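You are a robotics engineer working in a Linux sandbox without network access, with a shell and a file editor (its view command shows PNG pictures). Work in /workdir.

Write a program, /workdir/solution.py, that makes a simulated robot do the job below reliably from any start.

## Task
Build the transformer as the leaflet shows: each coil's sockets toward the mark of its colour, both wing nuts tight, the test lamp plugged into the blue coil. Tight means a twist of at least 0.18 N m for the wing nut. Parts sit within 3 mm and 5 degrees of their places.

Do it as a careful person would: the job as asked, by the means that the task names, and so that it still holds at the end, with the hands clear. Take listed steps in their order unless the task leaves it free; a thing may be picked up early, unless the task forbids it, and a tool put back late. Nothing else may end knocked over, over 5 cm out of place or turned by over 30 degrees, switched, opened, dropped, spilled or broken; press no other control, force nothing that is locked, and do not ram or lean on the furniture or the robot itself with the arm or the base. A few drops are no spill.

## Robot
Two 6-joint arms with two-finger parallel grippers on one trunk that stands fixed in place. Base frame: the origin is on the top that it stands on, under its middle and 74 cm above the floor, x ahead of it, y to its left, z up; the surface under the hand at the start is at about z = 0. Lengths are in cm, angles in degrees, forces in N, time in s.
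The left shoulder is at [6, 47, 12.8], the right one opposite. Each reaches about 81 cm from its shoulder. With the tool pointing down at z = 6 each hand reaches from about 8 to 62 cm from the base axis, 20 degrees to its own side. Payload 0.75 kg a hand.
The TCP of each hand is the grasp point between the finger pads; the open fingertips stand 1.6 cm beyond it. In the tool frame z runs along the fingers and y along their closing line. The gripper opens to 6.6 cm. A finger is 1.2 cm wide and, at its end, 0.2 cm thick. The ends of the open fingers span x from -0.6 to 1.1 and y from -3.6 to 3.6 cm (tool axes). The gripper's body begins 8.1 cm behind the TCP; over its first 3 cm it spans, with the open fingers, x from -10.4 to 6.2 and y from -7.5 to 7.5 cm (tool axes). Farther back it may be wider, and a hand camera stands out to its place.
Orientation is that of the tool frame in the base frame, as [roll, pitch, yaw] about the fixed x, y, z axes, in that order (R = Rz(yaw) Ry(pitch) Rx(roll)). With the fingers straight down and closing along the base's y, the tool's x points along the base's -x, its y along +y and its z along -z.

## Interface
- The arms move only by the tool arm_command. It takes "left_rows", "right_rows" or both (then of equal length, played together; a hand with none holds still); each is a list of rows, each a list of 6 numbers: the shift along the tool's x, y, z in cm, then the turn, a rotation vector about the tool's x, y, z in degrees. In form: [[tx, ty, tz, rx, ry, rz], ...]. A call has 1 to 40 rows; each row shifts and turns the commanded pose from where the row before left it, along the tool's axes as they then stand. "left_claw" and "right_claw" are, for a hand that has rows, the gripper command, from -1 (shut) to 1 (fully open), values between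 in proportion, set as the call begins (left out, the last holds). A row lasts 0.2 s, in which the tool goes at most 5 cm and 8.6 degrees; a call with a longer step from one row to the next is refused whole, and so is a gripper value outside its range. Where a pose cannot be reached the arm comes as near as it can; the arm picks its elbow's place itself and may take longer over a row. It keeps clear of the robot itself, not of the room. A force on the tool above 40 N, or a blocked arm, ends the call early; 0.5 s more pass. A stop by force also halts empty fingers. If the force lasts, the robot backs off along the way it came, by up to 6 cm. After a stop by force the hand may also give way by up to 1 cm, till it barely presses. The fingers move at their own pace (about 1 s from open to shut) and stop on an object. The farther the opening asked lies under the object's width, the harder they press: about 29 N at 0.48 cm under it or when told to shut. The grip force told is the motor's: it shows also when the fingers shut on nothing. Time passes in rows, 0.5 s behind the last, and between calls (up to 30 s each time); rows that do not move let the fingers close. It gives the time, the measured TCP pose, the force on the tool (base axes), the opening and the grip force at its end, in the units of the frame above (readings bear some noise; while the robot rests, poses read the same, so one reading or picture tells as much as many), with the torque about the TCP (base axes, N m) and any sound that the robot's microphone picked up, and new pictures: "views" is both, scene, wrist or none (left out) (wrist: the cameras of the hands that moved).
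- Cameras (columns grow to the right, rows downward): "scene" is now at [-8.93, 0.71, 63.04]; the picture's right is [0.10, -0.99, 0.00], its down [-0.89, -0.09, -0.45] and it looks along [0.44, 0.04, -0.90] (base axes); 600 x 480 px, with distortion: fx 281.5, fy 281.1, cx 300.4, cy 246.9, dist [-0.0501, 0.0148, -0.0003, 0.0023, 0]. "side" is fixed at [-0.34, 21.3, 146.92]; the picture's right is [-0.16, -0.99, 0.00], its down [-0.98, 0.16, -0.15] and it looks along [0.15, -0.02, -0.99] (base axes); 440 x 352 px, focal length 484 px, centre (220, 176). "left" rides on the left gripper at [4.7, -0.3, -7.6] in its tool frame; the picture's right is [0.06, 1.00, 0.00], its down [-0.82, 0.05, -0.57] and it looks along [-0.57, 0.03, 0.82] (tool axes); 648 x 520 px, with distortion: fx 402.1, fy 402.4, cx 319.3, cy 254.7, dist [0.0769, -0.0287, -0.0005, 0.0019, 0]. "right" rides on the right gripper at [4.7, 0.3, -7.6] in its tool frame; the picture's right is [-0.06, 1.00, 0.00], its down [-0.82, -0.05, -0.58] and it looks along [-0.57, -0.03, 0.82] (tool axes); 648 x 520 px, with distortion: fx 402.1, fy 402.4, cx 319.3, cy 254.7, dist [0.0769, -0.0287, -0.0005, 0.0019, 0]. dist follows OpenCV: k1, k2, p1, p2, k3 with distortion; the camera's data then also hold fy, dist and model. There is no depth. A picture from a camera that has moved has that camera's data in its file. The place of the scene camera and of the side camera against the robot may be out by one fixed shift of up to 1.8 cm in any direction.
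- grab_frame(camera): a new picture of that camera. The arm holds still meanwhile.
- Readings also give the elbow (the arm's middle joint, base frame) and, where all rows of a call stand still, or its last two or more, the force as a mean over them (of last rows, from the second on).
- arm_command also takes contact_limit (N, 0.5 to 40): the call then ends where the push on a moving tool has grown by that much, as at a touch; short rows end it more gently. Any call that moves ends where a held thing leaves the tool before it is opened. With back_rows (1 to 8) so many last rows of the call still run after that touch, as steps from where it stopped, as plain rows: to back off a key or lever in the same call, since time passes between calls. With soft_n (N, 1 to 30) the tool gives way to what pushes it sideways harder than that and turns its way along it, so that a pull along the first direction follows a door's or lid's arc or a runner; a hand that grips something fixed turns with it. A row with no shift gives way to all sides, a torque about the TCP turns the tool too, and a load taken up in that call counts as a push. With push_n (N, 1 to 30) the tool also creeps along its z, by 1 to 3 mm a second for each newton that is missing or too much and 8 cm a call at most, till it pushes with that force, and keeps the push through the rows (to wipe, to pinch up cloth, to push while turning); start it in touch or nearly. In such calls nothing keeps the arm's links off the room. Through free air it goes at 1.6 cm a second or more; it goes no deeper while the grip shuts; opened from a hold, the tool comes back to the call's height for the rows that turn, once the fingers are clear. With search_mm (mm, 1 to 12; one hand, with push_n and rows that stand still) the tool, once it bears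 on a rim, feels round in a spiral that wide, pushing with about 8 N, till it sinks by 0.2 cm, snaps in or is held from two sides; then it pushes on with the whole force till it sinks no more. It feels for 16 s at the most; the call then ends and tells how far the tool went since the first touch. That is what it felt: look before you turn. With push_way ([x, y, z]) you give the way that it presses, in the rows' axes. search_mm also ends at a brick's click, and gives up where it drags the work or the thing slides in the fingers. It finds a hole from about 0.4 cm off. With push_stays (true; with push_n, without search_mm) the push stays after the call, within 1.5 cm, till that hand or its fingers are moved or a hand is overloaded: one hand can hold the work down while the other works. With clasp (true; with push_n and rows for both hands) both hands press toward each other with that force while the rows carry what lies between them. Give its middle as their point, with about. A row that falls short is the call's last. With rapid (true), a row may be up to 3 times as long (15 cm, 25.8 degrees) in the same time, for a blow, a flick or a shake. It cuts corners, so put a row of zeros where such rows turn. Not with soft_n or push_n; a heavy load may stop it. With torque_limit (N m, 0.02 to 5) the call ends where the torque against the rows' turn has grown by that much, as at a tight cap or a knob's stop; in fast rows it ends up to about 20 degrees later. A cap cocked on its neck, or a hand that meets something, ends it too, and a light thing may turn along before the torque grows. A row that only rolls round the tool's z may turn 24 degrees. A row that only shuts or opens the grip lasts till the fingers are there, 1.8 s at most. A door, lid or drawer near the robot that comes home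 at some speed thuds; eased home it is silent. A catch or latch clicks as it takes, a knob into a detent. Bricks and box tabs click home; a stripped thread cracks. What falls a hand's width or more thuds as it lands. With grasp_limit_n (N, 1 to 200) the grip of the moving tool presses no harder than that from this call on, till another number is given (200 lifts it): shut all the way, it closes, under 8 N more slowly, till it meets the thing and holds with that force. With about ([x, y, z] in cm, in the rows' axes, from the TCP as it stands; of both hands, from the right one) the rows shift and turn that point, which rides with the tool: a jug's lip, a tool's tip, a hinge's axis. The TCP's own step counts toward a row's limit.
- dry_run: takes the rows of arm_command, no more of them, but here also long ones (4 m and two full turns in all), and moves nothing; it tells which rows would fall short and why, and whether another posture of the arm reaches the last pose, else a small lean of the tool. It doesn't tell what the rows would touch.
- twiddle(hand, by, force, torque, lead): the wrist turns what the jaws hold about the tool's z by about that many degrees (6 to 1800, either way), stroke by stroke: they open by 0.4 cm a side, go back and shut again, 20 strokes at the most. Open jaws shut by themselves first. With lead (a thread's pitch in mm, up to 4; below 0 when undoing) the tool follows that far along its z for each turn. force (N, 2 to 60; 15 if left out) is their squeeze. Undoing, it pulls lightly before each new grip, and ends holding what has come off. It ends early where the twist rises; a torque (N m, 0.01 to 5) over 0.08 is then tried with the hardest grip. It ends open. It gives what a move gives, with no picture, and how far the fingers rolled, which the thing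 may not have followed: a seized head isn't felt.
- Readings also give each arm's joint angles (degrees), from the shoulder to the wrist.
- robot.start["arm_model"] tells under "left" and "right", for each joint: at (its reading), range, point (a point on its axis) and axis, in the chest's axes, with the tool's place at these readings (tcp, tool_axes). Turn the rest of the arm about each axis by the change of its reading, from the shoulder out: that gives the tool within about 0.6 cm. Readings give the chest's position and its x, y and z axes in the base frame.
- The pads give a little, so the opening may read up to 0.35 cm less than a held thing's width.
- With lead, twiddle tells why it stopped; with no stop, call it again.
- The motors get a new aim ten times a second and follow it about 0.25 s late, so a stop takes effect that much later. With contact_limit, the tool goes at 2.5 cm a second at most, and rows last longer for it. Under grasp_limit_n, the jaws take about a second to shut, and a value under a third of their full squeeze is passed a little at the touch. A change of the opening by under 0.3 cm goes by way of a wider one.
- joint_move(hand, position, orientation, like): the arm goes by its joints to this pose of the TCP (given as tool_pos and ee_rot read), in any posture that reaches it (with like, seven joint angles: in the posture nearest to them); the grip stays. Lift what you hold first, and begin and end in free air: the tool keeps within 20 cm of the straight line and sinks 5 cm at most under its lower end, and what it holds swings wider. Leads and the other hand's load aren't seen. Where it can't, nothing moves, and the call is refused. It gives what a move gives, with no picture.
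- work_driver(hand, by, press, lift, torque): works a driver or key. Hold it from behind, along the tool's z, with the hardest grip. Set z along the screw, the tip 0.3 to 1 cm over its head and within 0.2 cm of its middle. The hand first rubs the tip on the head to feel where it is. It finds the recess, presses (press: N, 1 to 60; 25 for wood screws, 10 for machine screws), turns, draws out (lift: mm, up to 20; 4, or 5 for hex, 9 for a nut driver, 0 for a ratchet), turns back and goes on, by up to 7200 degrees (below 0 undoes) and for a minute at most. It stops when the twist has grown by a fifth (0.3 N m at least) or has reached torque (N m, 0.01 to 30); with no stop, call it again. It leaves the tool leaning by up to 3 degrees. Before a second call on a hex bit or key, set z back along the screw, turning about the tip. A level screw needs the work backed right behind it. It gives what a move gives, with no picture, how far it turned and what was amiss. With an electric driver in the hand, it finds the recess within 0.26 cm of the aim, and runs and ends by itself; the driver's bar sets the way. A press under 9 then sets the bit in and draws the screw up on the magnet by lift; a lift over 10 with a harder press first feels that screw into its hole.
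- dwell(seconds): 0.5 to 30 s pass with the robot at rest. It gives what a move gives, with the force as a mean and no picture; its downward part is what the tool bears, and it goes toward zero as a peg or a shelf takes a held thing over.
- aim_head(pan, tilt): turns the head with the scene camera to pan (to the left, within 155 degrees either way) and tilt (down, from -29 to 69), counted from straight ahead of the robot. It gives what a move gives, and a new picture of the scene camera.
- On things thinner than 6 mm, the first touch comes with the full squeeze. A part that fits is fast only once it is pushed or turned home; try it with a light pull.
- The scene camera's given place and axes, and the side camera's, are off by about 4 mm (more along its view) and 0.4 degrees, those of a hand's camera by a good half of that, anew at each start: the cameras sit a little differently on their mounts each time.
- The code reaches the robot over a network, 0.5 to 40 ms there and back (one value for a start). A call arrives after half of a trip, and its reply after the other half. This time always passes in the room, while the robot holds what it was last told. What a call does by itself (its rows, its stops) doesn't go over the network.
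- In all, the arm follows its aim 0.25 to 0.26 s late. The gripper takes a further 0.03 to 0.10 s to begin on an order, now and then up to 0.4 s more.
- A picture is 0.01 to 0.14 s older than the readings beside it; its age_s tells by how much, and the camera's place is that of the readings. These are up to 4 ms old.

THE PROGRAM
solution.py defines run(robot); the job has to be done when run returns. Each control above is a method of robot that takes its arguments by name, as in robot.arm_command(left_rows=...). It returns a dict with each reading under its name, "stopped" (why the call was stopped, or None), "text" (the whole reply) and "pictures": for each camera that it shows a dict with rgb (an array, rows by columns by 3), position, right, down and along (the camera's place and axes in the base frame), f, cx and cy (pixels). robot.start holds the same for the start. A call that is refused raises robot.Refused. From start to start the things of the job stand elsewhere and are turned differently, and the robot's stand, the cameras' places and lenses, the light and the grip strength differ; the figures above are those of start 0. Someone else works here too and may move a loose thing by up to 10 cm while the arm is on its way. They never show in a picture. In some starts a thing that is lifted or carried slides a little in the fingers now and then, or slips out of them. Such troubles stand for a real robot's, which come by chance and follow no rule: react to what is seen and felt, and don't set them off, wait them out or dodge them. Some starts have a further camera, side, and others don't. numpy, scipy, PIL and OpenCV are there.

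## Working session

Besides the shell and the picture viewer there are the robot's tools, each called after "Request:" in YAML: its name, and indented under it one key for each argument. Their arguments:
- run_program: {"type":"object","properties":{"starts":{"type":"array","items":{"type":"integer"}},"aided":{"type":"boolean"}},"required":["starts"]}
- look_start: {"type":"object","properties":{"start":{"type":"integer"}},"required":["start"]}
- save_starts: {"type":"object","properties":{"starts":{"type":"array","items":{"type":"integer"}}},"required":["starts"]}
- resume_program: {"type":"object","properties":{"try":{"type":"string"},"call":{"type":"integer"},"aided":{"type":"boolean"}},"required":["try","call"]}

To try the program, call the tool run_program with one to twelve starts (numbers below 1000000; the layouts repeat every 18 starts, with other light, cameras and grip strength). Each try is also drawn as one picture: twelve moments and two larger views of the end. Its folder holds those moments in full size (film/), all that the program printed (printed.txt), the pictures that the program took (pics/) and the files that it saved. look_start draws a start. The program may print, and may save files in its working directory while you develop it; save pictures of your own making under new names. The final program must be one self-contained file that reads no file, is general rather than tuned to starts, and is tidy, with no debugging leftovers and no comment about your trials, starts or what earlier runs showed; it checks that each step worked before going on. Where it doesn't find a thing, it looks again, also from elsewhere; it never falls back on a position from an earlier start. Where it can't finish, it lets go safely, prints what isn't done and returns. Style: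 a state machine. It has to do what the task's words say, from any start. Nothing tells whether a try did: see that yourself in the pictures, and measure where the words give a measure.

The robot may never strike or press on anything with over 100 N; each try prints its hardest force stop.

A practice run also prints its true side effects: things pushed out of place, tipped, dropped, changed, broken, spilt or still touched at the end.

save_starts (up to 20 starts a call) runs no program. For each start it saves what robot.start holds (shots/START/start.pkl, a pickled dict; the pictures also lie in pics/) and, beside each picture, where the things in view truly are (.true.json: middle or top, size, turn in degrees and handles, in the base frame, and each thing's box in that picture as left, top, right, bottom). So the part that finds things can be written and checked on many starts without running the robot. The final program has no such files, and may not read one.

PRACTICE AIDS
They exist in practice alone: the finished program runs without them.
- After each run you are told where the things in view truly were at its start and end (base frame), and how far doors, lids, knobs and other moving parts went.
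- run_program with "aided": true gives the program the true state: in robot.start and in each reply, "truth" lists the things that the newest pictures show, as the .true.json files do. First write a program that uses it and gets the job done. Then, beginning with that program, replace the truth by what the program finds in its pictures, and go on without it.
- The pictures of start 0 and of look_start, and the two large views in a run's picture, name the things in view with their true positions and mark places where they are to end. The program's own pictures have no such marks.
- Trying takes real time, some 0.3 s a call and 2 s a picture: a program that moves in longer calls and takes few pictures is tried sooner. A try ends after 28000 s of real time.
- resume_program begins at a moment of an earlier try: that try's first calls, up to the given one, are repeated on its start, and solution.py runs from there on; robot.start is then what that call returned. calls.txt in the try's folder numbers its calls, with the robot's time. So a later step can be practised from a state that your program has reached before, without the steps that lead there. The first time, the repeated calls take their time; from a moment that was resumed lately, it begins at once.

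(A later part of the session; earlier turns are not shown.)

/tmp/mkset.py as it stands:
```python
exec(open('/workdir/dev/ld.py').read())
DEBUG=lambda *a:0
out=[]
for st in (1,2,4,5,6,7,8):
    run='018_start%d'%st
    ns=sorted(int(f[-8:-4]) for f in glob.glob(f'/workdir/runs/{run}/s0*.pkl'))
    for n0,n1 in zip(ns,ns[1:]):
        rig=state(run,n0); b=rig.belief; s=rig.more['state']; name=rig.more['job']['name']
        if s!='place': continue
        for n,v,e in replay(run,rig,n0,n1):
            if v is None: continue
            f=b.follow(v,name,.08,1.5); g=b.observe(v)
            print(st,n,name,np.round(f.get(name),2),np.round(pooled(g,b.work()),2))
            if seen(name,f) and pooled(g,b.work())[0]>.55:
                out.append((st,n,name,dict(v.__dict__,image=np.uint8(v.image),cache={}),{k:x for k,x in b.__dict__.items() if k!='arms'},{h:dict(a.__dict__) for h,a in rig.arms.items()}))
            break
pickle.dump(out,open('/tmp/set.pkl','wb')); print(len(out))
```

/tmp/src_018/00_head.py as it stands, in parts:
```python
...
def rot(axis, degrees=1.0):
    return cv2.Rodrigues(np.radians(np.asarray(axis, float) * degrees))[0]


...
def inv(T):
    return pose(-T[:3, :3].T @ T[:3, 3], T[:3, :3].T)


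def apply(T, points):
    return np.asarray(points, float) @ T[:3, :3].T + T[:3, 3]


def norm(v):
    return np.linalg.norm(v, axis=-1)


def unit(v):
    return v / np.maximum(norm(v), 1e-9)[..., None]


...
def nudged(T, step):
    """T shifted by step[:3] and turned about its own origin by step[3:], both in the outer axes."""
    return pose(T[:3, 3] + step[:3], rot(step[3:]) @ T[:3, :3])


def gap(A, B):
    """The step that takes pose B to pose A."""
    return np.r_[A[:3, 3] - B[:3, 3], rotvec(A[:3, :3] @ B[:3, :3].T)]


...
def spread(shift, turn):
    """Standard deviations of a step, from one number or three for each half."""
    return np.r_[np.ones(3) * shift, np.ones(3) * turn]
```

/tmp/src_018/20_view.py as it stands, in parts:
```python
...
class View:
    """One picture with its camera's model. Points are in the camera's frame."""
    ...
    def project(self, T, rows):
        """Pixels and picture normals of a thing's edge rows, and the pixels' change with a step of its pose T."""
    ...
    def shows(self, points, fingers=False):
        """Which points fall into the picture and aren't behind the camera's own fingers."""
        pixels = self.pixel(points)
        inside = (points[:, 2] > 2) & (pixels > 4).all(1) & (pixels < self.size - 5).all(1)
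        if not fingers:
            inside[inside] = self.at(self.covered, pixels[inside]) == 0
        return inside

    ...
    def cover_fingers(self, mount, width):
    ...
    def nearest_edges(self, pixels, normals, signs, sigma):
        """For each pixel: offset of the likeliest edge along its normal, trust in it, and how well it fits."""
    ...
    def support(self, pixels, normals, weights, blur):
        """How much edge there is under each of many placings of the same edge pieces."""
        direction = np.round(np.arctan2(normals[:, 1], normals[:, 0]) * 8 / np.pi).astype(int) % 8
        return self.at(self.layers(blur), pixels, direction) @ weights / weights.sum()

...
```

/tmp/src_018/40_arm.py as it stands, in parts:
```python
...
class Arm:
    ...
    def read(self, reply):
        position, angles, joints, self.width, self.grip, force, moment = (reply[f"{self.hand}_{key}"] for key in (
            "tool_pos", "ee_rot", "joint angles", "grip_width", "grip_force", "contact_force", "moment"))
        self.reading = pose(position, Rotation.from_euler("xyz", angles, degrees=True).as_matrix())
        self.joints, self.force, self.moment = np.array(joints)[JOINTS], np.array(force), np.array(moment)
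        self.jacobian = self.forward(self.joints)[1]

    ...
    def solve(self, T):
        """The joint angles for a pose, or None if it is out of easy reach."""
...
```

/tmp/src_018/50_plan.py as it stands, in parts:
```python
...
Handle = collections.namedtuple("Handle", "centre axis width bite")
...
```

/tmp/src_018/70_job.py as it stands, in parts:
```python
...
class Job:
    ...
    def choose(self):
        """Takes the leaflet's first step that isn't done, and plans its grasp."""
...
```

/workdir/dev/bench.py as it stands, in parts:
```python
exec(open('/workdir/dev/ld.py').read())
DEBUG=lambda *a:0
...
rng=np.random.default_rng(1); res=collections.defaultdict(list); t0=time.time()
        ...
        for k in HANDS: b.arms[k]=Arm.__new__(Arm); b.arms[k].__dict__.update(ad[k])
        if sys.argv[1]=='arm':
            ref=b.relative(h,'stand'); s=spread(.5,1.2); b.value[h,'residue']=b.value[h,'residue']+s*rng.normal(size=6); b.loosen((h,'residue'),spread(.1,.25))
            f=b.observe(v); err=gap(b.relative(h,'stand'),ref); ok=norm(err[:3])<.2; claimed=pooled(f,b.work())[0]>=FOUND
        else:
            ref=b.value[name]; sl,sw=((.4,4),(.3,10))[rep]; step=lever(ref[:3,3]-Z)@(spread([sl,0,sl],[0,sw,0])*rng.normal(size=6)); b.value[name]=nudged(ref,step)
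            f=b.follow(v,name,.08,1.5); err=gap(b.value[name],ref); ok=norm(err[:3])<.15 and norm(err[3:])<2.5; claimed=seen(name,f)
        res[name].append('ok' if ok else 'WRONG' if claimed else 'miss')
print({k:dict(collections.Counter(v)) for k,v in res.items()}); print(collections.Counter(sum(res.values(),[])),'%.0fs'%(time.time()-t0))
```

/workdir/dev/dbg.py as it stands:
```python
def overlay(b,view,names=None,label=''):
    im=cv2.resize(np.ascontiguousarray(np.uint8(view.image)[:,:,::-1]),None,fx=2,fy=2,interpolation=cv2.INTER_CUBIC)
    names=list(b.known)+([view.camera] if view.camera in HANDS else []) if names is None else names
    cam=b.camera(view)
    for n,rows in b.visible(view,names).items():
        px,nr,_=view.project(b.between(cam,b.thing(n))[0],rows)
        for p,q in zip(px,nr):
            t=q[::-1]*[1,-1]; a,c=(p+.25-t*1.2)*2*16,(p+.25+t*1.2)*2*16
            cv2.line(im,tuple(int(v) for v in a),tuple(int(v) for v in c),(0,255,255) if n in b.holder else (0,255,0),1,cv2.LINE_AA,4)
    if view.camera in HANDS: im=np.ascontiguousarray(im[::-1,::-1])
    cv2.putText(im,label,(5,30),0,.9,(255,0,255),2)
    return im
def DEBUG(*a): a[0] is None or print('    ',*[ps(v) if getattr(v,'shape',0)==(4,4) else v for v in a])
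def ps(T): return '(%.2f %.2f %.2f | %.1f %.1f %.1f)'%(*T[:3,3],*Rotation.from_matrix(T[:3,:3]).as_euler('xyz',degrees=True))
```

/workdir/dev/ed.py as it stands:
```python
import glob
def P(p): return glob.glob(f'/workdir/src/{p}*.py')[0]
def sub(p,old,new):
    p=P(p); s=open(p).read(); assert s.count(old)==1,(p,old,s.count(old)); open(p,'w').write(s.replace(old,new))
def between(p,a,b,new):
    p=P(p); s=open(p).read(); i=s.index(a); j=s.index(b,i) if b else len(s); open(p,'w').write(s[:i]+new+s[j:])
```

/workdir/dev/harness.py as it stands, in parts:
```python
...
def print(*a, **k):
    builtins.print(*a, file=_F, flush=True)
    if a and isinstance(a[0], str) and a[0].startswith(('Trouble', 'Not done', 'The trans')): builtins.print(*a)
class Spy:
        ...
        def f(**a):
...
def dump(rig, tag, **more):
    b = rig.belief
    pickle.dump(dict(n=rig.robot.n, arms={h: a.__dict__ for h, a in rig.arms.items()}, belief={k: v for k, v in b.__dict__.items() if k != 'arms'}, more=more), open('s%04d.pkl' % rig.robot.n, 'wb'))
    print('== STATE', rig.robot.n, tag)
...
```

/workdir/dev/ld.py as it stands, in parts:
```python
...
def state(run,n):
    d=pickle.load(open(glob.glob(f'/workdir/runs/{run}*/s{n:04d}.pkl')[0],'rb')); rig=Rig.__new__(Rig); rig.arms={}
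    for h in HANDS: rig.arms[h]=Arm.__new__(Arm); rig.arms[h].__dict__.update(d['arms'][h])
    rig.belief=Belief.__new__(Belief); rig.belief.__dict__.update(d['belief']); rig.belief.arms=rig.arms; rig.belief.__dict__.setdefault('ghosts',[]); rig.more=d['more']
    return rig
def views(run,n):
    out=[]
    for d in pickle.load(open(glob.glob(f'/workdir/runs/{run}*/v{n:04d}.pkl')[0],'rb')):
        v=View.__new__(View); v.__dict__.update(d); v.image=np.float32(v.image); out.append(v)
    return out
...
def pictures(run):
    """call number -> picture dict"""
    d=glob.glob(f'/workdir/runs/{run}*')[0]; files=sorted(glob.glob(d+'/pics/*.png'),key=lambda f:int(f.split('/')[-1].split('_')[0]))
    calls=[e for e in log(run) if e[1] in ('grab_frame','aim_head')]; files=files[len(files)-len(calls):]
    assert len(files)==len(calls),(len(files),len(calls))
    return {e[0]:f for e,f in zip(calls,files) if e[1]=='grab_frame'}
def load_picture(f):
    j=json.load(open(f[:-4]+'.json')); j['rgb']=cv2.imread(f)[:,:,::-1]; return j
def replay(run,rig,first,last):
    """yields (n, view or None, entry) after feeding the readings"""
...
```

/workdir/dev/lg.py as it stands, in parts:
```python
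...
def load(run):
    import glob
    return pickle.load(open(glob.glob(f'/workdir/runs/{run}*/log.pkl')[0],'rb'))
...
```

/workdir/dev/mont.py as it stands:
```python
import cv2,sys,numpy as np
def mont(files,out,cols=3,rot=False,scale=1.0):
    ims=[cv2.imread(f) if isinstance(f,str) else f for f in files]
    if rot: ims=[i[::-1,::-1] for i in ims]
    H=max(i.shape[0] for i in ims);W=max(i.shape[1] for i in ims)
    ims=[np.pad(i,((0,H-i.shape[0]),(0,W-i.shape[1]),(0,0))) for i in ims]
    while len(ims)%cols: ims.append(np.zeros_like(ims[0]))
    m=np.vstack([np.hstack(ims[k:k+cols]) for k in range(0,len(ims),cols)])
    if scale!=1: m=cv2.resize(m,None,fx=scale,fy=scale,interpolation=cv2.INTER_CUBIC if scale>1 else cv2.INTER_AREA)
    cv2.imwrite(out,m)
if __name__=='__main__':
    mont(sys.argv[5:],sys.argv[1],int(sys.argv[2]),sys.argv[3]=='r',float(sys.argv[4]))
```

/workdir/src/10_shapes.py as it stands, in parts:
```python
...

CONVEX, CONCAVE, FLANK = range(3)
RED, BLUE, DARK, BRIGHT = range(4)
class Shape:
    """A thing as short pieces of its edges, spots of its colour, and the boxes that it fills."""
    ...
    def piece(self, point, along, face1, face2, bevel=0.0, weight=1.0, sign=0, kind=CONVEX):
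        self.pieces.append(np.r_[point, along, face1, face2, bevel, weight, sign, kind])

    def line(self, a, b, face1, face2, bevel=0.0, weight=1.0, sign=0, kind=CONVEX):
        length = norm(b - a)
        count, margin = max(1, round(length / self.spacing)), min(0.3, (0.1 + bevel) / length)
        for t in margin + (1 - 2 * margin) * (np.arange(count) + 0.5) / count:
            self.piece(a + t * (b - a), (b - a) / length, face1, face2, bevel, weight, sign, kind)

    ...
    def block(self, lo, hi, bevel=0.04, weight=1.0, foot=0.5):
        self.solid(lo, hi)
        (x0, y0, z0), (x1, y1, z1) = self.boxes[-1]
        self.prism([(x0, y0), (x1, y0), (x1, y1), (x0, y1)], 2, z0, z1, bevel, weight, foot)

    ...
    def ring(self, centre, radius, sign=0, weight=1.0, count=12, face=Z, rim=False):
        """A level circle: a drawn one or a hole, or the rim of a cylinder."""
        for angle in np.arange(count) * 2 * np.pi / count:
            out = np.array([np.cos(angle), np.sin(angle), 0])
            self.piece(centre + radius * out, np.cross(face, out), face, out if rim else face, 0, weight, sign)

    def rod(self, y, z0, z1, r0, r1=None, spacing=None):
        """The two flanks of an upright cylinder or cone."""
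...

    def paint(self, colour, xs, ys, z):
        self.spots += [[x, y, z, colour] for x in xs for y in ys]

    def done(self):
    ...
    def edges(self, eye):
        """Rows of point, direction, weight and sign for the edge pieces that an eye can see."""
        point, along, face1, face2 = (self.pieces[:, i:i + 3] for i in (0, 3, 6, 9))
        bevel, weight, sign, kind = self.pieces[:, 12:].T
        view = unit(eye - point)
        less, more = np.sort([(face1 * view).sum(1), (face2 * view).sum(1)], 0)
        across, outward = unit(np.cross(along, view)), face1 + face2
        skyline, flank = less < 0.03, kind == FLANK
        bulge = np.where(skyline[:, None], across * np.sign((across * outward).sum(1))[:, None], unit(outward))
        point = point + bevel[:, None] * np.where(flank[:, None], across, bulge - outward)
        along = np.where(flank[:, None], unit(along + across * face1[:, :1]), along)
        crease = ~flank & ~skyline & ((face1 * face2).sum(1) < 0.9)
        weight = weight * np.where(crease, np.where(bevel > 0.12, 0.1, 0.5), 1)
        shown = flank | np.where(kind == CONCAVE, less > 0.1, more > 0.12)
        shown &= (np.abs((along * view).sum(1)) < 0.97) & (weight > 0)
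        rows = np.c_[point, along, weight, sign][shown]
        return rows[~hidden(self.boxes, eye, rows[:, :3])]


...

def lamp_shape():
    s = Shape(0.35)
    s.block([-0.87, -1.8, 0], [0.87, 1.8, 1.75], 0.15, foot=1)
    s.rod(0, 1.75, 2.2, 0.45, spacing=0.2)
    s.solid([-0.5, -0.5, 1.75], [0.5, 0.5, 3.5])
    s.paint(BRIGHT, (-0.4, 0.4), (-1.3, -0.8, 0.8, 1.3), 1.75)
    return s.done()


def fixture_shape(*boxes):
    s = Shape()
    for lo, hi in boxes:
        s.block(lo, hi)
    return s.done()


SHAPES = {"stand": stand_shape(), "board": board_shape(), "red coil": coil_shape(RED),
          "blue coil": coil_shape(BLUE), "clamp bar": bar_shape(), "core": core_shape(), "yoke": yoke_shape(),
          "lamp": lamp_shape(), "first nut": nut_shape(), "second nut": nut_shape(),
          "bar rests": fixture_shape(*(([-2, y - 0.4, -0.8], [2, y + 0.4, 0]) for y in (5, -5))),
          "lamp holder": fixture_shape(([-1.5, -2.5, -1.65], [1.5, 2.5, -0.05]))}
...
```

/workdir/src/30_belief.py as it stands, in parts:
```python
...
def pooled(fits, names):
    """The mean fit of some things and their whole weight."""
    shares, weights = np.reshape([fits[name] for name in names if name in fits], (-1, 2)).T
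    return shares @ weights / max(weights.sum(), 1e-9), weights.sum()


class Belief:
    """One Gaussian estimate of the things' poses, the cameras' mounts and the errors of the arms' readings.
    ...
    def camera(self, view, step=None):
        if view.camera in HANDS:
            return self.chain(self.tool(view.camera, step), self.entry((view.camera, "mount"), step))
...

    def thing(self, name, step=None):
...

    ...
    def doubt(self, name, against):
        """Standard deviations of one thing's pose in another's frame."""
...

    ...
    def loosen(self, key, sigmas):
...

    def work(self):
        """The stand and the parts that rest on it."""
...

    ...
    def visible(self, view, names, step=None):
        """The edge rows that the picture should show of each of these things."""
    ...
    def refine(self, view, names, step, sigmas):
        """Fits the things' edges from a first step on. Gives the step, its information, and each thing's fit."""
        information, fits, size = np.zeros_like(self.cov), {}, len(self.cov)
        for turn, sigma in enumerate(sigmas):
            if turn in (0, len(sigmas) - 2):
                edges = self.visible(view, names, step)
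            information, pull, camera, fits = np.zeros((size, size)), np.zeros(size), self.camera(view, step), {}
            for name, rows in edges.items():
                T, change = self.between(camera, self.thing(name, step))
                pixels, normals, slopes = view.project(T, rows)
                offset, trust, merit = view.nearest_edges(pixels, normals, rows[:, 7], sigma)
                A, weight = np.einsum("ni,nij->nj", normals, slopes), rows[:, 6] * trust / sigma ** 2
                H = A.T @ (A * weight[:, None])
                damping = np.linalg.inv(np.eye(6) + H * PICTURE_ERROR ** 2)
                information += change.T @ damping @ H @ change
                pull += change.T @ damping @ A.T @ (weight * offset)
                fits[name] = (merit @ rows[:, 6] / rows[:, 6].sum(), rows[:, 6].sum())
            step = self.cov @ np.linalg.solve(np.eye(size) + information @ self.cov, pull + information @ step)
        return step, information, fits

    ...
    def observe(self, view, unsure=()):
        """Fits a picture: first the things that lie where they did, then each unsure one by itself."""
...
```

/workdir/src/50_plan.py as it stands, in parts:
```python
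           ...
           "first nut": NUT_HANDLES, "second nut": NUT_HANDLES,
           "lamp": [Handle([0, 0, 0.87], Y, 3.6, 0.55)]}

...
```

View /tmp/m.jpg

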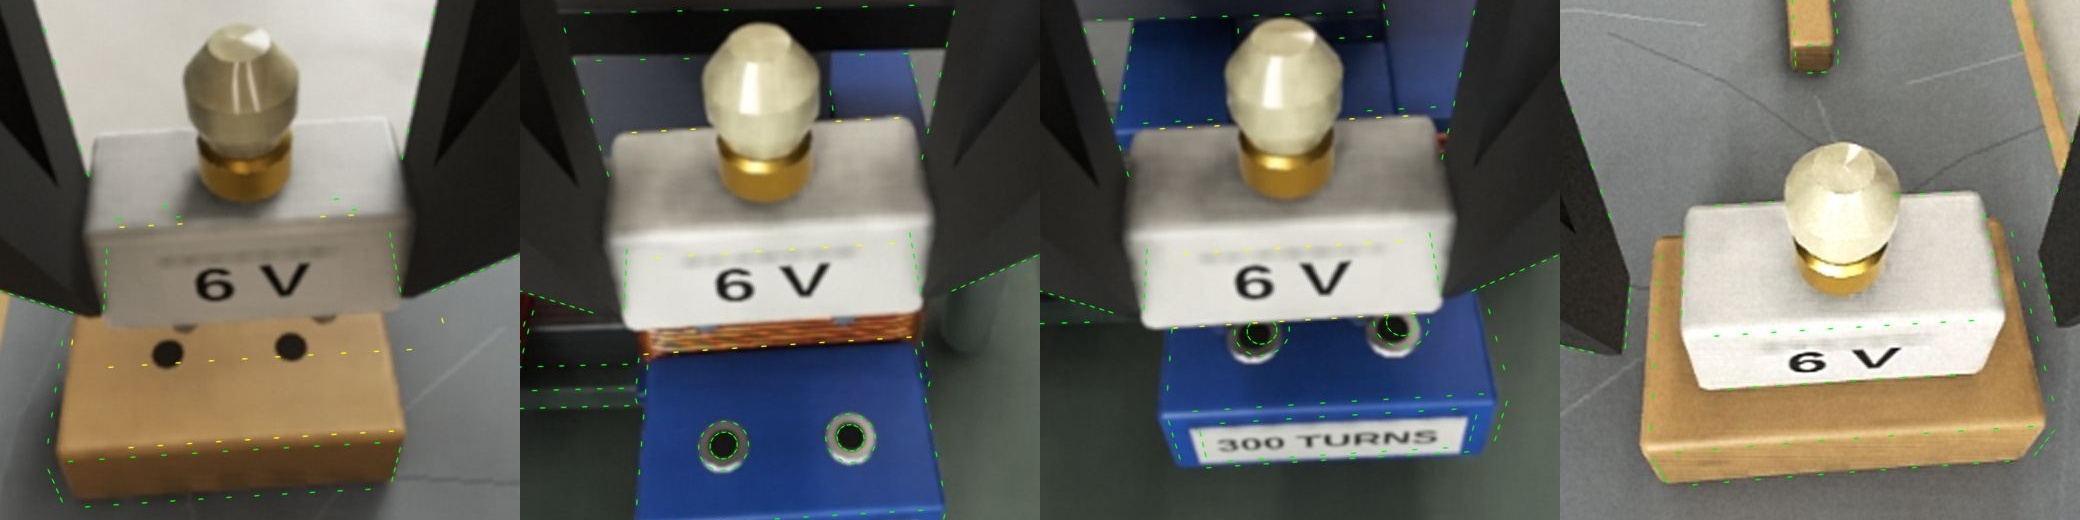

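```bash
cd /workdir && cat > /tmp/e.py <<'E'
from ed import *
sub('10','CONVEX, CONCAVE, FLANK = range(3)','CONVEX, CONCAVE, SMOOTH, FLANK = range(4)')
sub('10','''    def paint(self''','''    def bulb(self, profile):
        """A round body on the z axis, from pairs of level and radius, that shows by its outline alone."""
        slopes = [(r1 - r0) / (z1 - z0) for (z0, r0), (z1, r1) in zip(profile, profile[1:])]
        for (z0, r0), (z1, r1), below, above in zip(profile, profile[1:], slopes, slopes[1:] + [-99]):
            self.rod(0, z0, z1, r0, r1, 0.15)
            for out in (rot(Z, angle) @ X for angle in range(0, 360, 15)):
                self.piece(z1 * Z + r1 * out, np.cross(Z, out), unit(out - below * Z), unit(out - above * Z),
                           kind=SMOOTH)

    def paint(self''')
between('10','        point = point + bevel[:, None] * np.where(flank','        rows = np.c_[point','''        lean = face1[:, :1] * along[:, 2:] * view[:, 2:] / np.maximum(norm(view[:, :2]), 1e-6)[:, None]
        radial = lean * unit(view * [1, 1, 0]) + np.sqrt(np.maximum(1 - lean ** 2, 0)) * across
        point = point + bevel[:, None] * np.where(flank[:, None], radial, bulge - outward)
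        along = np.where(flank[:, None], unit(along + radial * face1[:, :1]), along)
        crease = ~flank & ~skyline & ((face1 * face2).sum(1) < 0.9)
        weight = weight * np.where(crease, np.where(bevel > 0.12, 0.1, 0.5), 1)
        shown = np.choose(kind.astype(int), [more > 0.12, less > 0.1, skyline & (more > 0), np.abs(lean[:, 0]) < 1])
        shown &= (np.abs((along * view).sum(1)) < 0.97) & (weight > 0)
''')
E
PYTHONPATH=dev python /tmp/e.py
cat > dev/fitlamp.py <<'E'
exec(open('/workdir/dev/ld.py').read())
DEBUG=lambda *a:0
import os
if not os.path.exists('/tmp/lampset.pkl'):
    S=[]
    for st in (1,2,4,5,6,7,8):
        run='018_start%d'%st
        ns=sorted(int(f[-8:-4]) for f in glob.glob(f'/workdir/runs/{run}/s0*.pkl'))
        for n0,n1 in zip(ns,ns[1:]):
            rig=state(run,n0); b=rig.belief; s=rig.more['state']; name=rig.more['job']['name']
            if name!='lamp' or st==1 and n0>440: continue
            def add(v,n): S.append((st,n,dict(v.__dict__,image=np.uint8(v.image),cache={}),inv(b.camera(v)[0])@b['lamp']))
            if s=='pick':
                k=0
                for n,v,e in replay(run,rig,n0,n1):
                    if v is not None and k<2:
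                        k+=1; b.loosen('lamp',spread([.3,.3,.02],[.1,.1,3])); b.observe(v,['lamp']); add(v,n)
            if s=='inspect' or s=='choose' and 'lamp' in rig.more['job']['built']:
                P=pictures(run); v=View('right',load_picture(P[n0])); v.cover_fingers(b.value['right','mount'],6.6); add(v,n0)
            if s=='plug':
                P=pictures(run); v=View('right',load_picture(P[n0])); v.cover_fingers(b.value['right','mount'],rig.arms['right'].width); add(v,n0)
    pickle.dump(S,open('/tmp/lampset.pkl','wb'))
S=[]
for st,n,vd,T in pickle.load(open('/tmp/lampset.pkl','rb')):
    v=View.__new__(View); v.__dict__.update(vd); v.image=np.float32(v.image); S.append([st,n,v,T,T])
names='hx hy h bev rc zc r0 z1 r1 z2 r2 z3 r3'.split()
p=np.array([.87,1.8,1.75,.15,.45,2.2,.3,2.75,.52,3.15,.5,3.6,.22])
def shape(p):
    hx,hy,h,bev,rc,zc,r0,z1,r1,z2,r2,z3,r3=p
    s=Shape(0.35); s.block([-hx,-hy,0],[hx,hy,h],bev,foot=1)
    s.rod(0,h,zc,rc,spacing=.2); s.ring([0,0,h],rc,count=20,face=-Z,rim=True); s.ring([0,0,zc],rc,weight=.5,count=20,rim=True)
    s.bulb([(zc,r0),(z1,r1),(z2,r2),(z3,r3)])
    return s.done()
sig=np.array([.1,.03,.1,.03]+[.15]*9); p0=p.copy()
for it,sg in enumerate((4,4,3,3,2,2,1.5,1.2,1,1,1)):
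    sh=shape(p); H=np.diag(1/sig**2); g=(p0-p)/sig**2; keep=[]; fits=[]
    alts=[shape(p+1e-4*e) for e in np.eye(len(p))]
    for item in S:
        st,n,v,T,T0=item; eye=inv(T)[:3,3]; rows=sh.edges(eye); ok=v.shows(apply(T,rows[:,:3]))
        px,nr,sl=v.project(T,rows); off,tr,me=v.nearest_edges(px,nr,rows[:,7],sg); w=rows[:,6]*tr*ok/sg**2
        fits.append((me*ok)@rows[:,6]/(ok@rows[:,6]))
        B=np.zeros((len(rows),len(p)))
        for k,a in enumerate(alts):
            r2=a.edges(eye)
            if r2.shape==rows.shape: B[:,k]=((v.project(T,r2)[0]-px)*nr).sum(1)/1e-4
        B[np.abs(B)>500]=0
        A=np.einsum('ni,nij->nj',nr,sl); P=np.diag(1/spread(.12,.6)**2)
        Haa=A.T@(A*w[:,None])+P; ga=A.T@(w*off)+P@gap(T0,T); Hab=A.T@(B*w[:,None])
        H+=B.T@(B*w[:,None])-Hab.T@np.linalg.solve(Haa,Hab); g+=B.T@(w*off)-Hab.T@np.linalg.solve(Haa,ga); keep.append((item,Haa,ga,Hab))
    d=np.linalg.solve(H,g); p=p+d
    for item,Haa,ga,Hab in keep: item[3]=nudged(item[3],np.linalg.solve(Haa,ga-Hab@d))
    print(it,p,'%.3f'%np.mean(fits))
print(dict(zip(names,np.round(p,3)))); print(np.sqrt(np.diag(np.linalg.inv(H)))); print(np.round(fits,2))
sh=shape(p); ims=[]
for st,n,v,T,T0 in S[:14]:
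    rows=sh.edges(inv(T)[:3,3]); px,nr,_=v.project(T,rows); c=np.int32(px.mean(0)); k=3
    im=cv2.resize(np.uint8(v.image)[:,:,::-1].copy(),None,fx=k,fy=k,interpolation=cv2.INTER_CUBIC)
    for a,q in zip(px,nr):
        t=q[::-1]*[1,-1]; cv2.line(im,tuple(int(x) for x in (a+.33-t)*k*16),tuple(int(x) for x in (a+.33+t)*k*16),(0,255,0),1,cv2.LINE_AA,4)
    im=cv2.getRectSubPix(im,(460,460),(float(c[0]*k),float(c[1]*k)))[::-1,::-1]; ims.append(im)
mont(ims[2:10],'/tmp/m.jpg',4)
E
OPENBLAS_NUM_THREADS=1 python dev/fitlamp.py
```

```text
0 [0.86 1.8  1.79 0.16 0.47 2.29 0.36 2.75 0.57 3.14 0.58 3.55 0.33] 0.773
1 [0.85 1.79 1.82 0.15 0.48 2.3  0.36 2.75 0.57 3.19 0.58 3.57 0.34] 0.869
2 [0.84 1.79 1.85 0.16 0.49 2.31 0.36 2.77 0.57 3.21 0.58 3.59 0.33] 0.866
3 [0.84 1.79 1.86 0.16 0.49 2.32 0.36 2.77 0.57 3.22 0.58 3.6  0.33] 0.871
4 [0.83 1.79 1.88 0.16 0.5  2.34 0.36 2.8  0.57 3.23 0.58 3.62 0.32] 0.852
5 [0.83 1.79 1.89 0.16 0.5  2.34 0.36 2.8  0.57 3.24 0.58 3.64 0.32] 0.861
6 [0.82 1.78 1.91 0.17 0.5  2.36 0.36 2.82 0.57 3.25 0.58 3.67 0.3 ] 0.845
7 [0.82 1.78 1.93 0.17 0.5  2.37 0.37 2.84 0.57 3.26 0.58 3.68 0.3 ] 0.833
8 [0.82 1.78 1.94 0.18 0.5  2.38 0.37 2.85 0.57 3.27 0.58 3.69 0.3 ] 0.829
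9 [0.82 1.78 1.95 0.18 0.5  2.39 0.37 2.86 0.57 3.27 0.58 3.7  0.3 ] 0.838
10 [0.82 1.78 1.95 0.18 0.5  2.4  0.37 2.86 0.57 3.28 0.58 3.7  0.3 ] 0.839
{'hx': np.float64(0.816), 'hy': np.float64(1.781), 'h': np.float64(1.953), 'bev': np.float64(0.184), 'rc': np.float64(0.505), 'zc': np.float64(2.397), 'r0': np.float64(0.368), 'z1': np.float64(2.864), 'r1': np.float64(0.572), 'z2': np.float64(3.278), 'r2': np.float64(0.579), 'z3': np.float64(3.7), 'r3': np.float64(0.299)}
[0.01 0.   0.01 0.02 0.   0.02 0.01 0.02 0.   0.01 0.   0.02 0.01]
[0.75 0.89 0.88 0.81 0.86 0.88 0.76 0.88 0.89 0.8  0.85 0.83 0.88 0.85 0.87 0.79 0.57 0.81 0.91 0.86 0.9  0.9  0.75 0.9  0.89 0.83]
```

View /tmp/m.jpg

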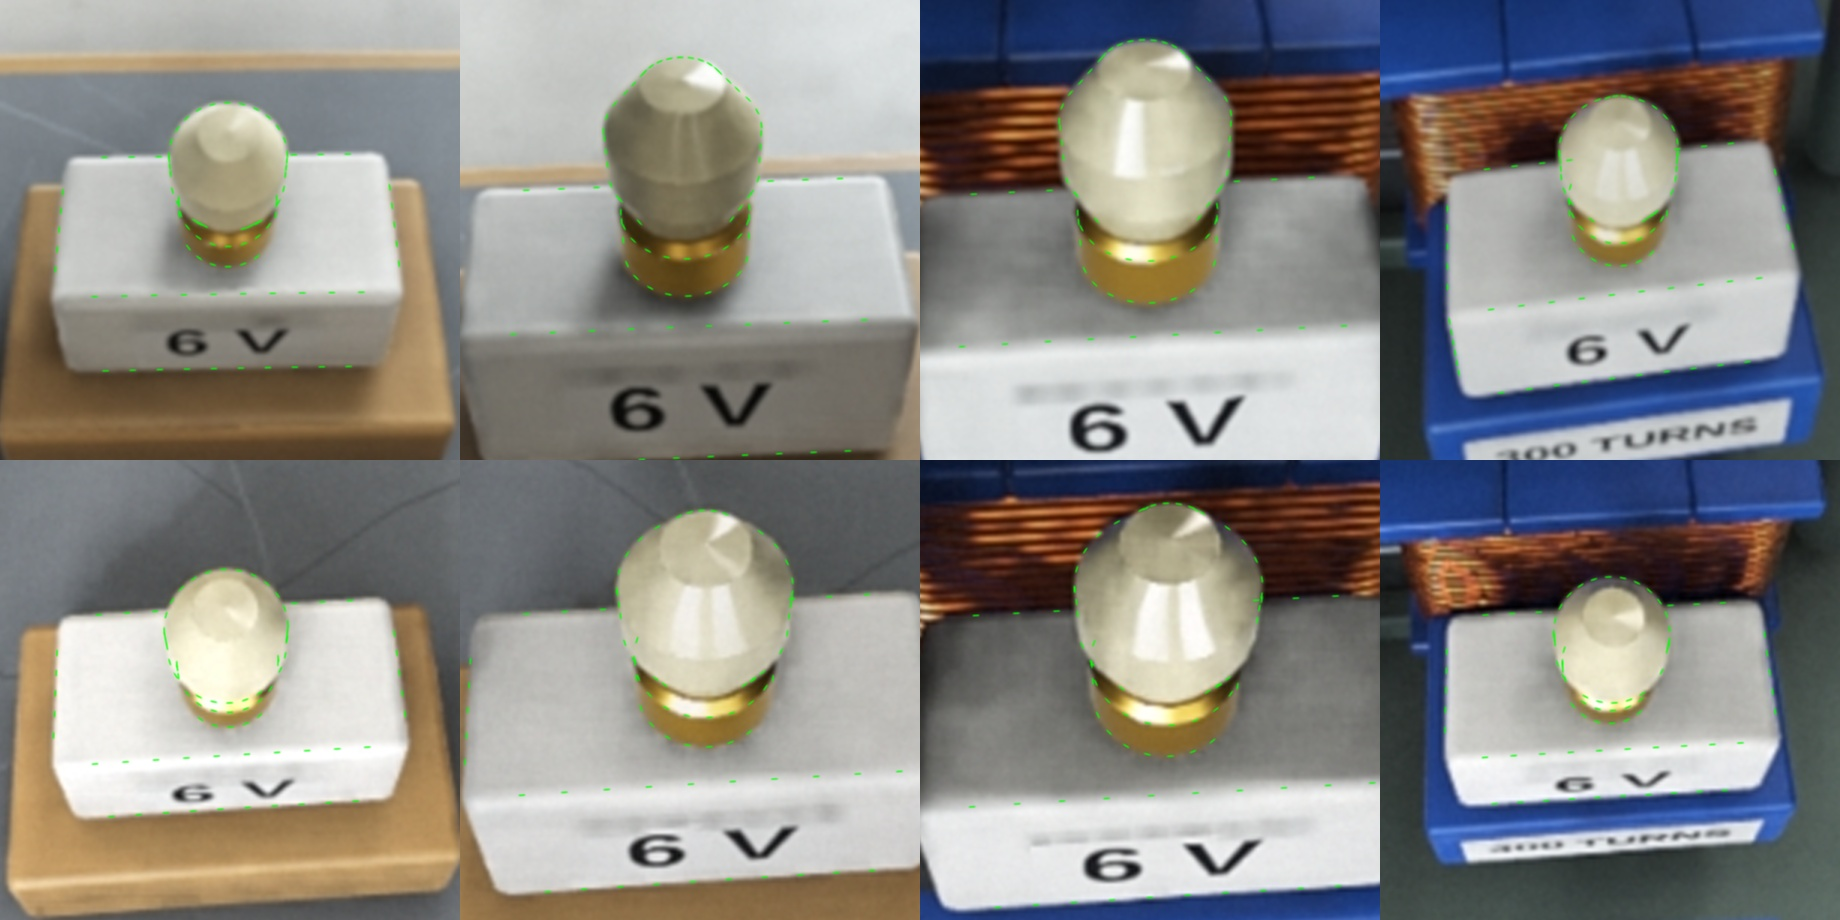

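```bash
cd /workdir && python - <<'E'
import json,glob
for f in glob.glob('/workdir/shots/[23]/pics/*scene*.true.json')[:1]:
    j=json.load(open(f)); j=j if isinstance(j,list) else j.get('things',j)
    for t in j:
        if any(k in t['name'] for k in ('lamp','nut','coil','stand')): print({k:v for k,v in t.items() if k!='box'})
s=open('/workdir/dev/fitlamp.py').read()
s=s.replace("S=[]\nfor st,n,vd,T in pickle.load(open('/tmp/lampset.pkl','rb')):","""S=[]
for st in (0,1,2,4,5,6,7,8):
    run='018_start%d'%st; b=state(run,9).belief
    for v in views(run,9):
        if v.camera=='right': S.append([st,9,v]+[inv(b.camera(v)[0])@b['lamp']]*2)
for st,n,vd,T in pickle.load(open('/tmp/lampset.pkl','rb')):""").replace("[.15]*9)","[.15]*7+[.003,.15])").replace("(4,4,3,3,2,2,1.5,1.2,1,1,1)","(4,4,3,3,2,2,1.5,1.2,1,1,1,1,1,1,1,1)").replace("    print(it,p,","    it%5 or print(it,p,").replace("ims[2:10]","ims[:4]+ims[10:14]")
open('/workdir/dev/fitlamp.py','w').write(s)
E
OPENBLAS_NUM_THREADS=1 python dev/fitlamp.py
```

```text
{'name': 'red coil', 'centre': [24.5, 22.8, 3.1], 'size': [5.2, 7.9, 4.2], 'yaw': -82.0, 'tilt': 0, 'foot_top_z': [1.0, 5.2]}
{'name': 'blue coil', 'centre': [24.8, 14.1, 3.1], 'size': [5.2, 7.9, 4.2], 'yaw': -96.0, 'tilt': 0, 'foot_top_z': [1.0, 5.2]}
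{'name': 'clamp bar', 'centre': [29.8, -22.5, 2.2], 'size': [18.0, 2.0, 0.8], 'yaw': -90.0, 'tilt': 0, 'foot_top_z': [1.8, 2.6]}
{'name': 'wing nut', 'centre': [20.9, -16.0, 2.0], 'size': [3.4, 1.6, 2.0], 'yaw': -160.0, 'tilt': 0, 'foot_top_z': [1.0, 3.0]}
{'name': 'wing nut', 'centre': [23.3, -21.2, 2.0], 'size': [3.4, 1.6, 2.0], 'yaw': -160.0, 'tilt': 0, 'foot_top_z': [1.0, 3.0]}
{'name': 'test lamp', 'centre': [22.1, -27.5, 3.8], 'size': [3.6, 1.7, 4.9], 'yaw': -90.0, 'tilt': 0, 'foot_top_z': [1.3, 6.2]}
{'name': 'core stand', 'centre': [25.3, -2.0, 7.2], 'size': [20.0, 12.5, 12.4], 'yaw': -90.0, 'tilt': 0, 'foot_top_z': [1.0, 13.4]}
{'name': 'knurled nut', 'centre': [21.9, -44.5, 1.7], 'size': [2.5, 2.5, 1.4], 'yaw': 180.0, 'tilt': 0, 'foot_top_z': [1.0, 2.4]}
0 [0.85 1.79 1.82 0.17 0.48 2.31 0.36 2.76 0.57 3.15 0.58 3.6  0.3 ] 0.776
5 [0.83 1.78 1.9  0.18 0.5  2.35 0.37 2.81 0.57 3.24 0.58 3.6  0.34] 0.828
10 [0.83 1.79 1.91 0.19 0.5  2.35 0.38 2.83 0.57 3.24 0.58 3.6  0.34] 0.794
15 [0.83 1.79 1.91 0.19 0.51 2.35 0.38 2.83 0.57 3.24 0.58 3.6  0.34] 0.795
{'hx': np.float64(0.828), 'hy': np.float64(1.789), 'h': np.float64(1.914), 'bev': np.float64(0.19), 'rc': np.float64(0.506), 'zc': np.float64(2.354), 'r0': np.float64(0.384), 'z1': np.float64(2.832), 'r1': np.float64(0.574), 'z2': np.float64(3.235), 'r2': np.float64(0.58), 'z3': np.float64(3.601), 'r3': np.float64(0.336)}
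[0.01 0.   0.01 0.02 0.   0.01 0.01 0.02 0.   0.01 0.   0.   0.01]
[0.62 0.71 0.63 0.68 0.63 0.61 0.69 0.73 0.75 0.89 0.88 0.83 0.86 0.88 0.77 0.88 0.88 0.8  0.85 0.82 0.88 0.84 0.87 0.79 0.52 0.8  0.9  0.86 0.87 0.89 0.74 0.9  0.88 0.83]
```

```bash
cd /workdir && cat > /tmp/e.py <<'E'
from ed import *
between('10','def lamp_shape','def fixture_shape','''def lamp_shape():
    s = Shape(0.35)
    s.block([-0.83, -1.79, 0], [0.83, 1.79, 1.9], 0.19, foot=1)
    s.rod(0, 1.9, 2.35, 0.505, spacing=0.2)
    s.ring([0, 0, 1.9], 0.505, count=20, face=-Z, rim=True)
    s.bulb([(2.35, 0.38), (2.83, 0.575), (3.24, 0.58), (3.6, 0.33)], 0.5)
    s.paint(BRIGHT, (-0.4, 0.4), (-1.3, -0.8, 0.8, 1.3), 1.9)
    return s.done()


''')
sub('10','def bulb(self, profile):','def bulb(self, profile, weight):')
sub('10','self.rod(0, z0, z1, r0, r1, 0.15)','self.rod(0, z0, z1, r0, r1)')
sub('10','''                           kind=SMOOTH)''','''                           weight=weight, kind=SMOOTH)''')
sub('50','Handle([0, 0, 0.87], Y, 3.6, 0.55)','Handle([0, 0, 0.95], Y, 3.6, 0.6)')
E
PYTHONPATH=dev python /tmp/e.py
cat > /tmp/g1.py <<'E'
import os
N0,KEEP,K,BL=eval(os.environ.get('P','30000,30,500,(8,5,3,2)'))
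DRAWS=np.random.default_rng(0).normal(size=(N0,7)).astype(np.float32); DRAWS[0]=0
def guesses(self, view, names, count):
        edges, camera = self.visible(view, names), self.camera(view)
        if not edges or not count:
            return [self.still] * bool(edges)
        parts = []
        for name, rows in edges.items():
            T, change = self.between(camera, self.thing(name))
            pixels, normals, slopes = view.project(T, rows)
            parts.append((pixels, normals, slopes @ change, rows[:, 6]))
        pixels, normals, slopes, weights = (np.concatenate(p) for p in zip(*parts))
        some = np.linspace(0, len(pixels) - 1, min(len(pixels), 160)).astype(int)
        pixels, normals, slopes, weights = pixels[some], normals[some], slopes[some], weights[some]
        values, vectors = np.linalg.eigh(self.cov)
        root = vectors * np.sqrt(np.maximum(values, 0))
        across = np.einsum("ni,nij->nj", normals, slopes) @ root * np.sqrt(weights / weights.sum())[:, None]
        _, sizes, ways = np.linalg.svd(across, full_matrices=False)
        if sizes[0] < 1.2:
            return [self.still]
        sizes, basis = sizes[:7] + 1e-6, root @ ways[:7].T
        moves = np.float32(slopes @ basis).reshape(-1, 7).T
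        need = lambda blur: np.prod(np.maximum(3 * sizes / blur, 1))
        blurs = [b for b, finer in zip(BL, BL[1:]) if need(finer) > N0 / 4] + [BL[-1]]
        trials = 1.2 * DRAWS[:int(min(N0, 50 + 6 * need(blurs[0])))]
        for blur in blurs:
            score = view.support(np.float32(pixels) + (trials @ moves).reshape(len(trials), -1, 2), normals, weights, blur) - 0.004 * norm(trials) ** 2
            best = []
            for _ in range(count if blur == blurs[-1] else KEEP):
                best.append(trials[score.argmax()])
                score[norm((trials - best[-1]) * sizes) < 2 * blur] = -9
            trials = np.float32(np.array(best)[:, None] + DRAWS[:K] * np.minimum(0.7 * blur / sizes, 0.8)).reshape(-1, 7)
        return [self.still] + [basis @ b for b in best]
Belief.guesses=guesses
E
export OPENBLAS_NUM_THREADS=1; python /tmp/mkset.py >/dev/null; python dev/bench.py arm /tmp/g1.py > /tmp/o1 & (python dev/bench.py held; python dev/bench.py held /tmp/g1.py) > /tmp/o2; wait; cat /tmp/o1 /tmp/o2
```

```text
{'core': {'WRONG': 3, 'ok': 11}, 'red coil': {'ok': 12, 'WRONG': 2}, 'blue coil': {'WRONG': 5, 'ok': 4, 'miss': 3}, 'yoke': {'ok': 14}, 'clamp bar': {'ok': 12, 'WRONG': 2}, 'first nut': {'ok': 10, 'WRONG': 4}, 'second nut': {'ok': 11, 'WRONG': 1}, 'lamp': {'ok': 12}}
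Counter({'ok': 86, 'WRONG': 17, 'miss': 3}) 66s
{'core': {'ok': 14}, 'red coil': {'ok': 14}, 'blue coil': {'ok': 12}, 'yoke': {'ok': 13, 'WRONG': 1}, 'clamp bar': {'WRONG': 6, 'ok': 8}, 'first nut': {'ok': 11, 'WRONG': 3}, 'second nut': {'ok': 10, 'WRONG': 2}, 'lamp': {'ok': 12}}
Counter({'ok': 94, 'WRONG': 12}) 29s
{'core': {'ok': 14}, 'red coil': {'ok': 14}, 'blue coil': {'ok': 12}, 'yoke': {'ok': 14}, 'clamp bar': {'WRONG': 6, 'ok': 8}, 'first nut': {'ok': 11, 'WRONG': 3}, 'second nut': {'ok': 11, 'WRONG': 1}, 'lamp': {'ok': 11, 'WRONG': 1}}
Counter({'ok': 95, 'WRONG': 11}) 22s
```

```bash
cd /workdir && python - <<'E'
s=open('/workdir/dev/bench.py').read()
s=s.replace("        res[name].append(","        if not ok: print(st,n,name,'inj',np.round(inj,1),'err',np.round(err,2),np.round(pooled(f,b.work() if sys.argv[1]=='arm' else [name]),2),'ref',np.round(f0,2),'doubt',b.doubt(name,'stand')[:3])\n        res[name].append(")
s=s.replace("        if sys.argv[1]=='arm':\n","        f0=pooled(b.refine(v,b.work() if sys.argv[1]=='arm' else [name],b.still,(1,1))[2],SHAPES)\n        if sys.argv[1]=='arm':\n")
s=s.replace("+s*rng.normal(size=6);","+(inj:=s*rng.normal(size=6));").replace("@(spread([sl,0,sl],[0,sw,0])*rng.normal(size=6))","@(inj:=spread([sl,0,sl],[0,sw,0])*rng.normal(size=6))")
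open('/workdir/dev/bench.py','w').write(s)
E
export OPENBLAS_NUM_THREADS=1; python dev/bench.py arm /tmp/g1.py > /tmp/o1 &  python dev/bench.py held /tmp/g1.py > /tmp/o2; wait; cat /tmp/o1 /tmp/o2 | grep -v "^{" | sed 's/  */ /g'
```

```text
1 20 core inj [ 0.2 0.4 0.2 -1.6 1.1 0.5] err [ 0.09 0.11 0.16 -0.95 0.88 -0.07] [ 0.65 52.12] ref [ 0.7 53.57] doubt [0.02 0.02 0.04]
1 83 blue coil inj [-1.4 -0.9 -0.1 -0.5 0.3 0.3] err [-0.05 -0.29 0.04 0.26 -0.27 0.12] [ 0.7 26.9] ref [ 0.69 26.9 ] doubt [0.05 0.08 0.07]
1 156 clamp bar inj [ 0.4 -0.5 0.5 -0. -1.5 -0.4] err [ 0.01 -0.06 0.27 -0.24 -0.22 -0.08] [ 0.85 135.1 ] ref [ 0.87 133. ] doubt [0.04 0.09 0.06]
1 338 second nut inj [-0.1 -0.2 0.4 0.2 -2. -1.4] err [-0.13 -0.03 0.18 -0.11 -0.67 -0.07] [ 0.81 281.45] ref [ 0.86 268.15] doubt [0.03 0.03 0.06]
2 21 core inj [ 0.4 0.3 -0.3 -0. 0.5 0.6] err [ 0.15 0.02 -0.26 0.43 0.61 0.13] [ 0.65 49.92] ref [ 0.79 56.82] doubt [0.02 0.02 0.04]
2 90 blue coil inj [ 0.9 -0.1 -0.3 0.2 -0.2 1. ] err [ 0.87 -0.15 -0.19 -0.3 -0.41 0.89] [ 0.32 12.1 ] ref [ 0.62 11.4 ] doubt [0.11 0.11 0.1 ]
2 90 blue coil inj [ 0. 0. -0.4 0.6 -1.2 0.8] err [ 0.01 -0.08 -0.21 0.06 -1.43 0.66] [ 0.45 11.7 ] ref [ 0.62 11.4 ] doubt [0.11 0.11 0.1 ]
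4 37 core inj [-0.4 0. -0.8 0.2 -0.6 1.5] err [-0.02 -0.03 -0.41 0.93 -0.76 0.18] [ 0.7 50.52] ref [ 0.74 49.52] doubt [0.02 0.02 0.05]
4 69 red coil inj [ 0.3 -0.5 0.9 2.4 -1.3 0.4] err [ 0.05 -0.09 0.33 0.59 -0.1 -0.39] [ 0.64 68.5 ] ref [ 0.71 67.5 ] doubt [0.03 0.03 0.04]
4 254 first nut inj [-0.6 -0.4 0.2 0.5 -0.5 -2.4] err [-0.22 -0.1 -0.03 0.42 -0.72 -0.4 ] [ 0.68 300.45] ref [ 0.81 295.65] doubt [0.04 0.03 0.06]
4 254 first nut inj [ 0.2 0.1 -0.7 0.9 -0.8 -1.4] err [-0.11 -0.06 -0.27 0.76 -0.31 -0.16] [ 0.75 292.1 ] ref [ 0.81 295.65] doubt [0.04 0.03 0.06]
5 83 blue coil inj [ 0.1 0.1 -0.4 0.8 2.1 -0.4] err [ 0.27 0.11 -0.39 0.76 1.7 -0.36] [ 0.55 36.55] ref [ 0.6 39.45] doubt [0.03 0.06 0.06]
5 149 clamp bar inj [-0.3 -0.4 -0.2 -0.1 -1.7 -0. ] err [-0.19 -0.07 0.1 0.27 -0.94 -0.08] [ 0.76 144.6 ] ref [ 0.89 142.9 ] doubt [0.04 0.08 0.06]
5 180 first nut inj [ 0.6 0. 0.2 -1.6 0.8 -0. ] err [ 0.13 0.14 0.09 -0.71 0.51 0.08] [ 0.75 282.2 ] ref [ 0.84 299. ] doubt [0.04 0.03 0.07]
6 130 blue coil inj [-0.3 0.7 -0.7 -1.4 0.6 1.2] err [-0.28 0.67 -0.55 -1.92 -0.13 0.74] [ 0.42 22.65] ref [ 0.66 27.85] doubt [0.21 0.23 0.16]
7 86 blue coil inj [ 0.1 0.3 0.1 0.3 0.7 -0.8] err [-0.06 0.21 0.1 0.31 -0.44 -0.53] [ 0.61 29.15] ref [ 0.66 31.1 ] doubt [0.03 0.07 0.07]
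7 173 first nut inj [-0.7 -0.3 0.8 -1.5 -1. -0.2] err [-0.17 -0. 0.28 -0.41 -0.84 -0.06] [ 0.76 323.8 ] ref [ 0.84 324.85] doubt [0.04 0.03 0.07]
8 57 red coil inj [-0.4 -0.7 0.5 1.6 1. 0.3] err [ 0.02 -0.26 0.18 0.36 -0.08 -0.21] [ 0.68 88.5 ] ref [ 0.74 79.5 ] doubt [0.03 0.03 0.04]
8 96 blue coil inj [-0.3 0. -0.1 2.1 0.2 -2.3] err [-0.27 0.04 -0.08 2.11 0.23 -2.29] [ 0.59 10.45] ref [ 0.55 10.7 ] doubt [0.11 0.11 0.11]
8 96 blue coil inj [ 0.2 0.9 0.3 1.1 0. -2.4] err [ 0.28 0.85 0.57 0.71 -0.03 -2.63] [ 0.52 18.1 ] ref [ 0.55 10.7 ] doubt [0.05 0.1 0.07]
Counter({'ok': 86, 'WRONG': 17, 'miss': 3}) 71s
1 156 clamp bar inj [ 0.2 0. 0.1 -0. 2.9 -0. ] err [ 0.13 -0.01 0.11 -0.23 -1.34 -0.2 ] [ 0.93 58. ] ref [ 0.95 56. ] doubt [0.03 0.09 0.05]
1 338 second nut inj [ -0. -0. 0.2 0. -16.3 -0. ] err [-0.24 -0. 0.2 -0.2 -7.1 0.35] [ 0.68 60.4 ] ref [ 0.78 56.3 ] doubt [0.04 0.03 0.07]
2 226 first nut inj [ 0.3 -0. -0.3 -0. -3.9 0. ] err [ 0.06 -0. -0.15 -0.07 -1.09 0.2 ] [ 0.72 46.5 ] ref [ 0.76 48.5 ] doubt [0.04 0.03 0.06]
5 149 clamp bar inj [-0.3 -0. -0.1 -0. -5.6 -0. ] err [-0.53 -0. -0.04 0.14 -1.44 -0.01] [ 0.63 59. ] ref [ 0.96 57. ] doubt [0.03 0.08 0.06]
6 198 clamp bar inj [-0.1 0. -0.5 0. 9.4 0. ] err [-0.01 0.01 -0.19 0.15 1.46 0.19] [ 0.85 58. ] ref [ 0.95 57. ] doubt [0.03 0.08 0.05]
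6 264 first nut inj [-0.4 0. 0.3 -0. 9. 0. ] err [-0.09 0. 0.23 0.31 2.54 0.17] [ 0.59 49.1 ] ref [ 0.61 48.6 ] doubt [0.04 0.04 0.08]
7 146 clamp bar inj [ 0.4 0. 0.1 -0. 2.2 -0. ] err [ 0.2 -0. -0.01 0.03 -0.82 -0.03] [ 0.93 57. ] ref [ 0.97 58. ] doubt [0.03 0.08 0.05]
7 173 first nut inj [-0.4 -0. 0.5 -0. -8.3 -0. ] err [-0.35 -0. 0.38 0.04 -6.23 0. ] [ 0.68 49.7 ] ref [ 0.79 49. ] doubt [0.04 0.04 0.07]
7 421 lamp inj [ 0.1 -0. 0.2 0. 12. 0. ] err [ 0.22 -0.01 -0.1 0.16 16.23 0.22] [ 0.63 45.5 ] ref [ 0.93 43.4 ] doubt [0.03 0.03 0.03]
8 165 clamp bar inj [-0.4 0. -1.2 -0. -1.3 -0. ] err [-0.04 -0. -0.26 -0.28 2.17 -0.03] [ 0.76 57. ] ref [ 0.97 57. ] doubt [0.03 0.1 0.06]
8 165 clamp bar inj [-0.4 -0. -0.2 0. 3.7 -0. ] err [-0.15 -0. -0. -0.12 0.73 0.02] [ 0.93 59. ] ref [ 0.97 57. ] doubt [0.03 0.08 0.05]
Counter({'ok': 95, 'WRONG': 11}) 25s
```

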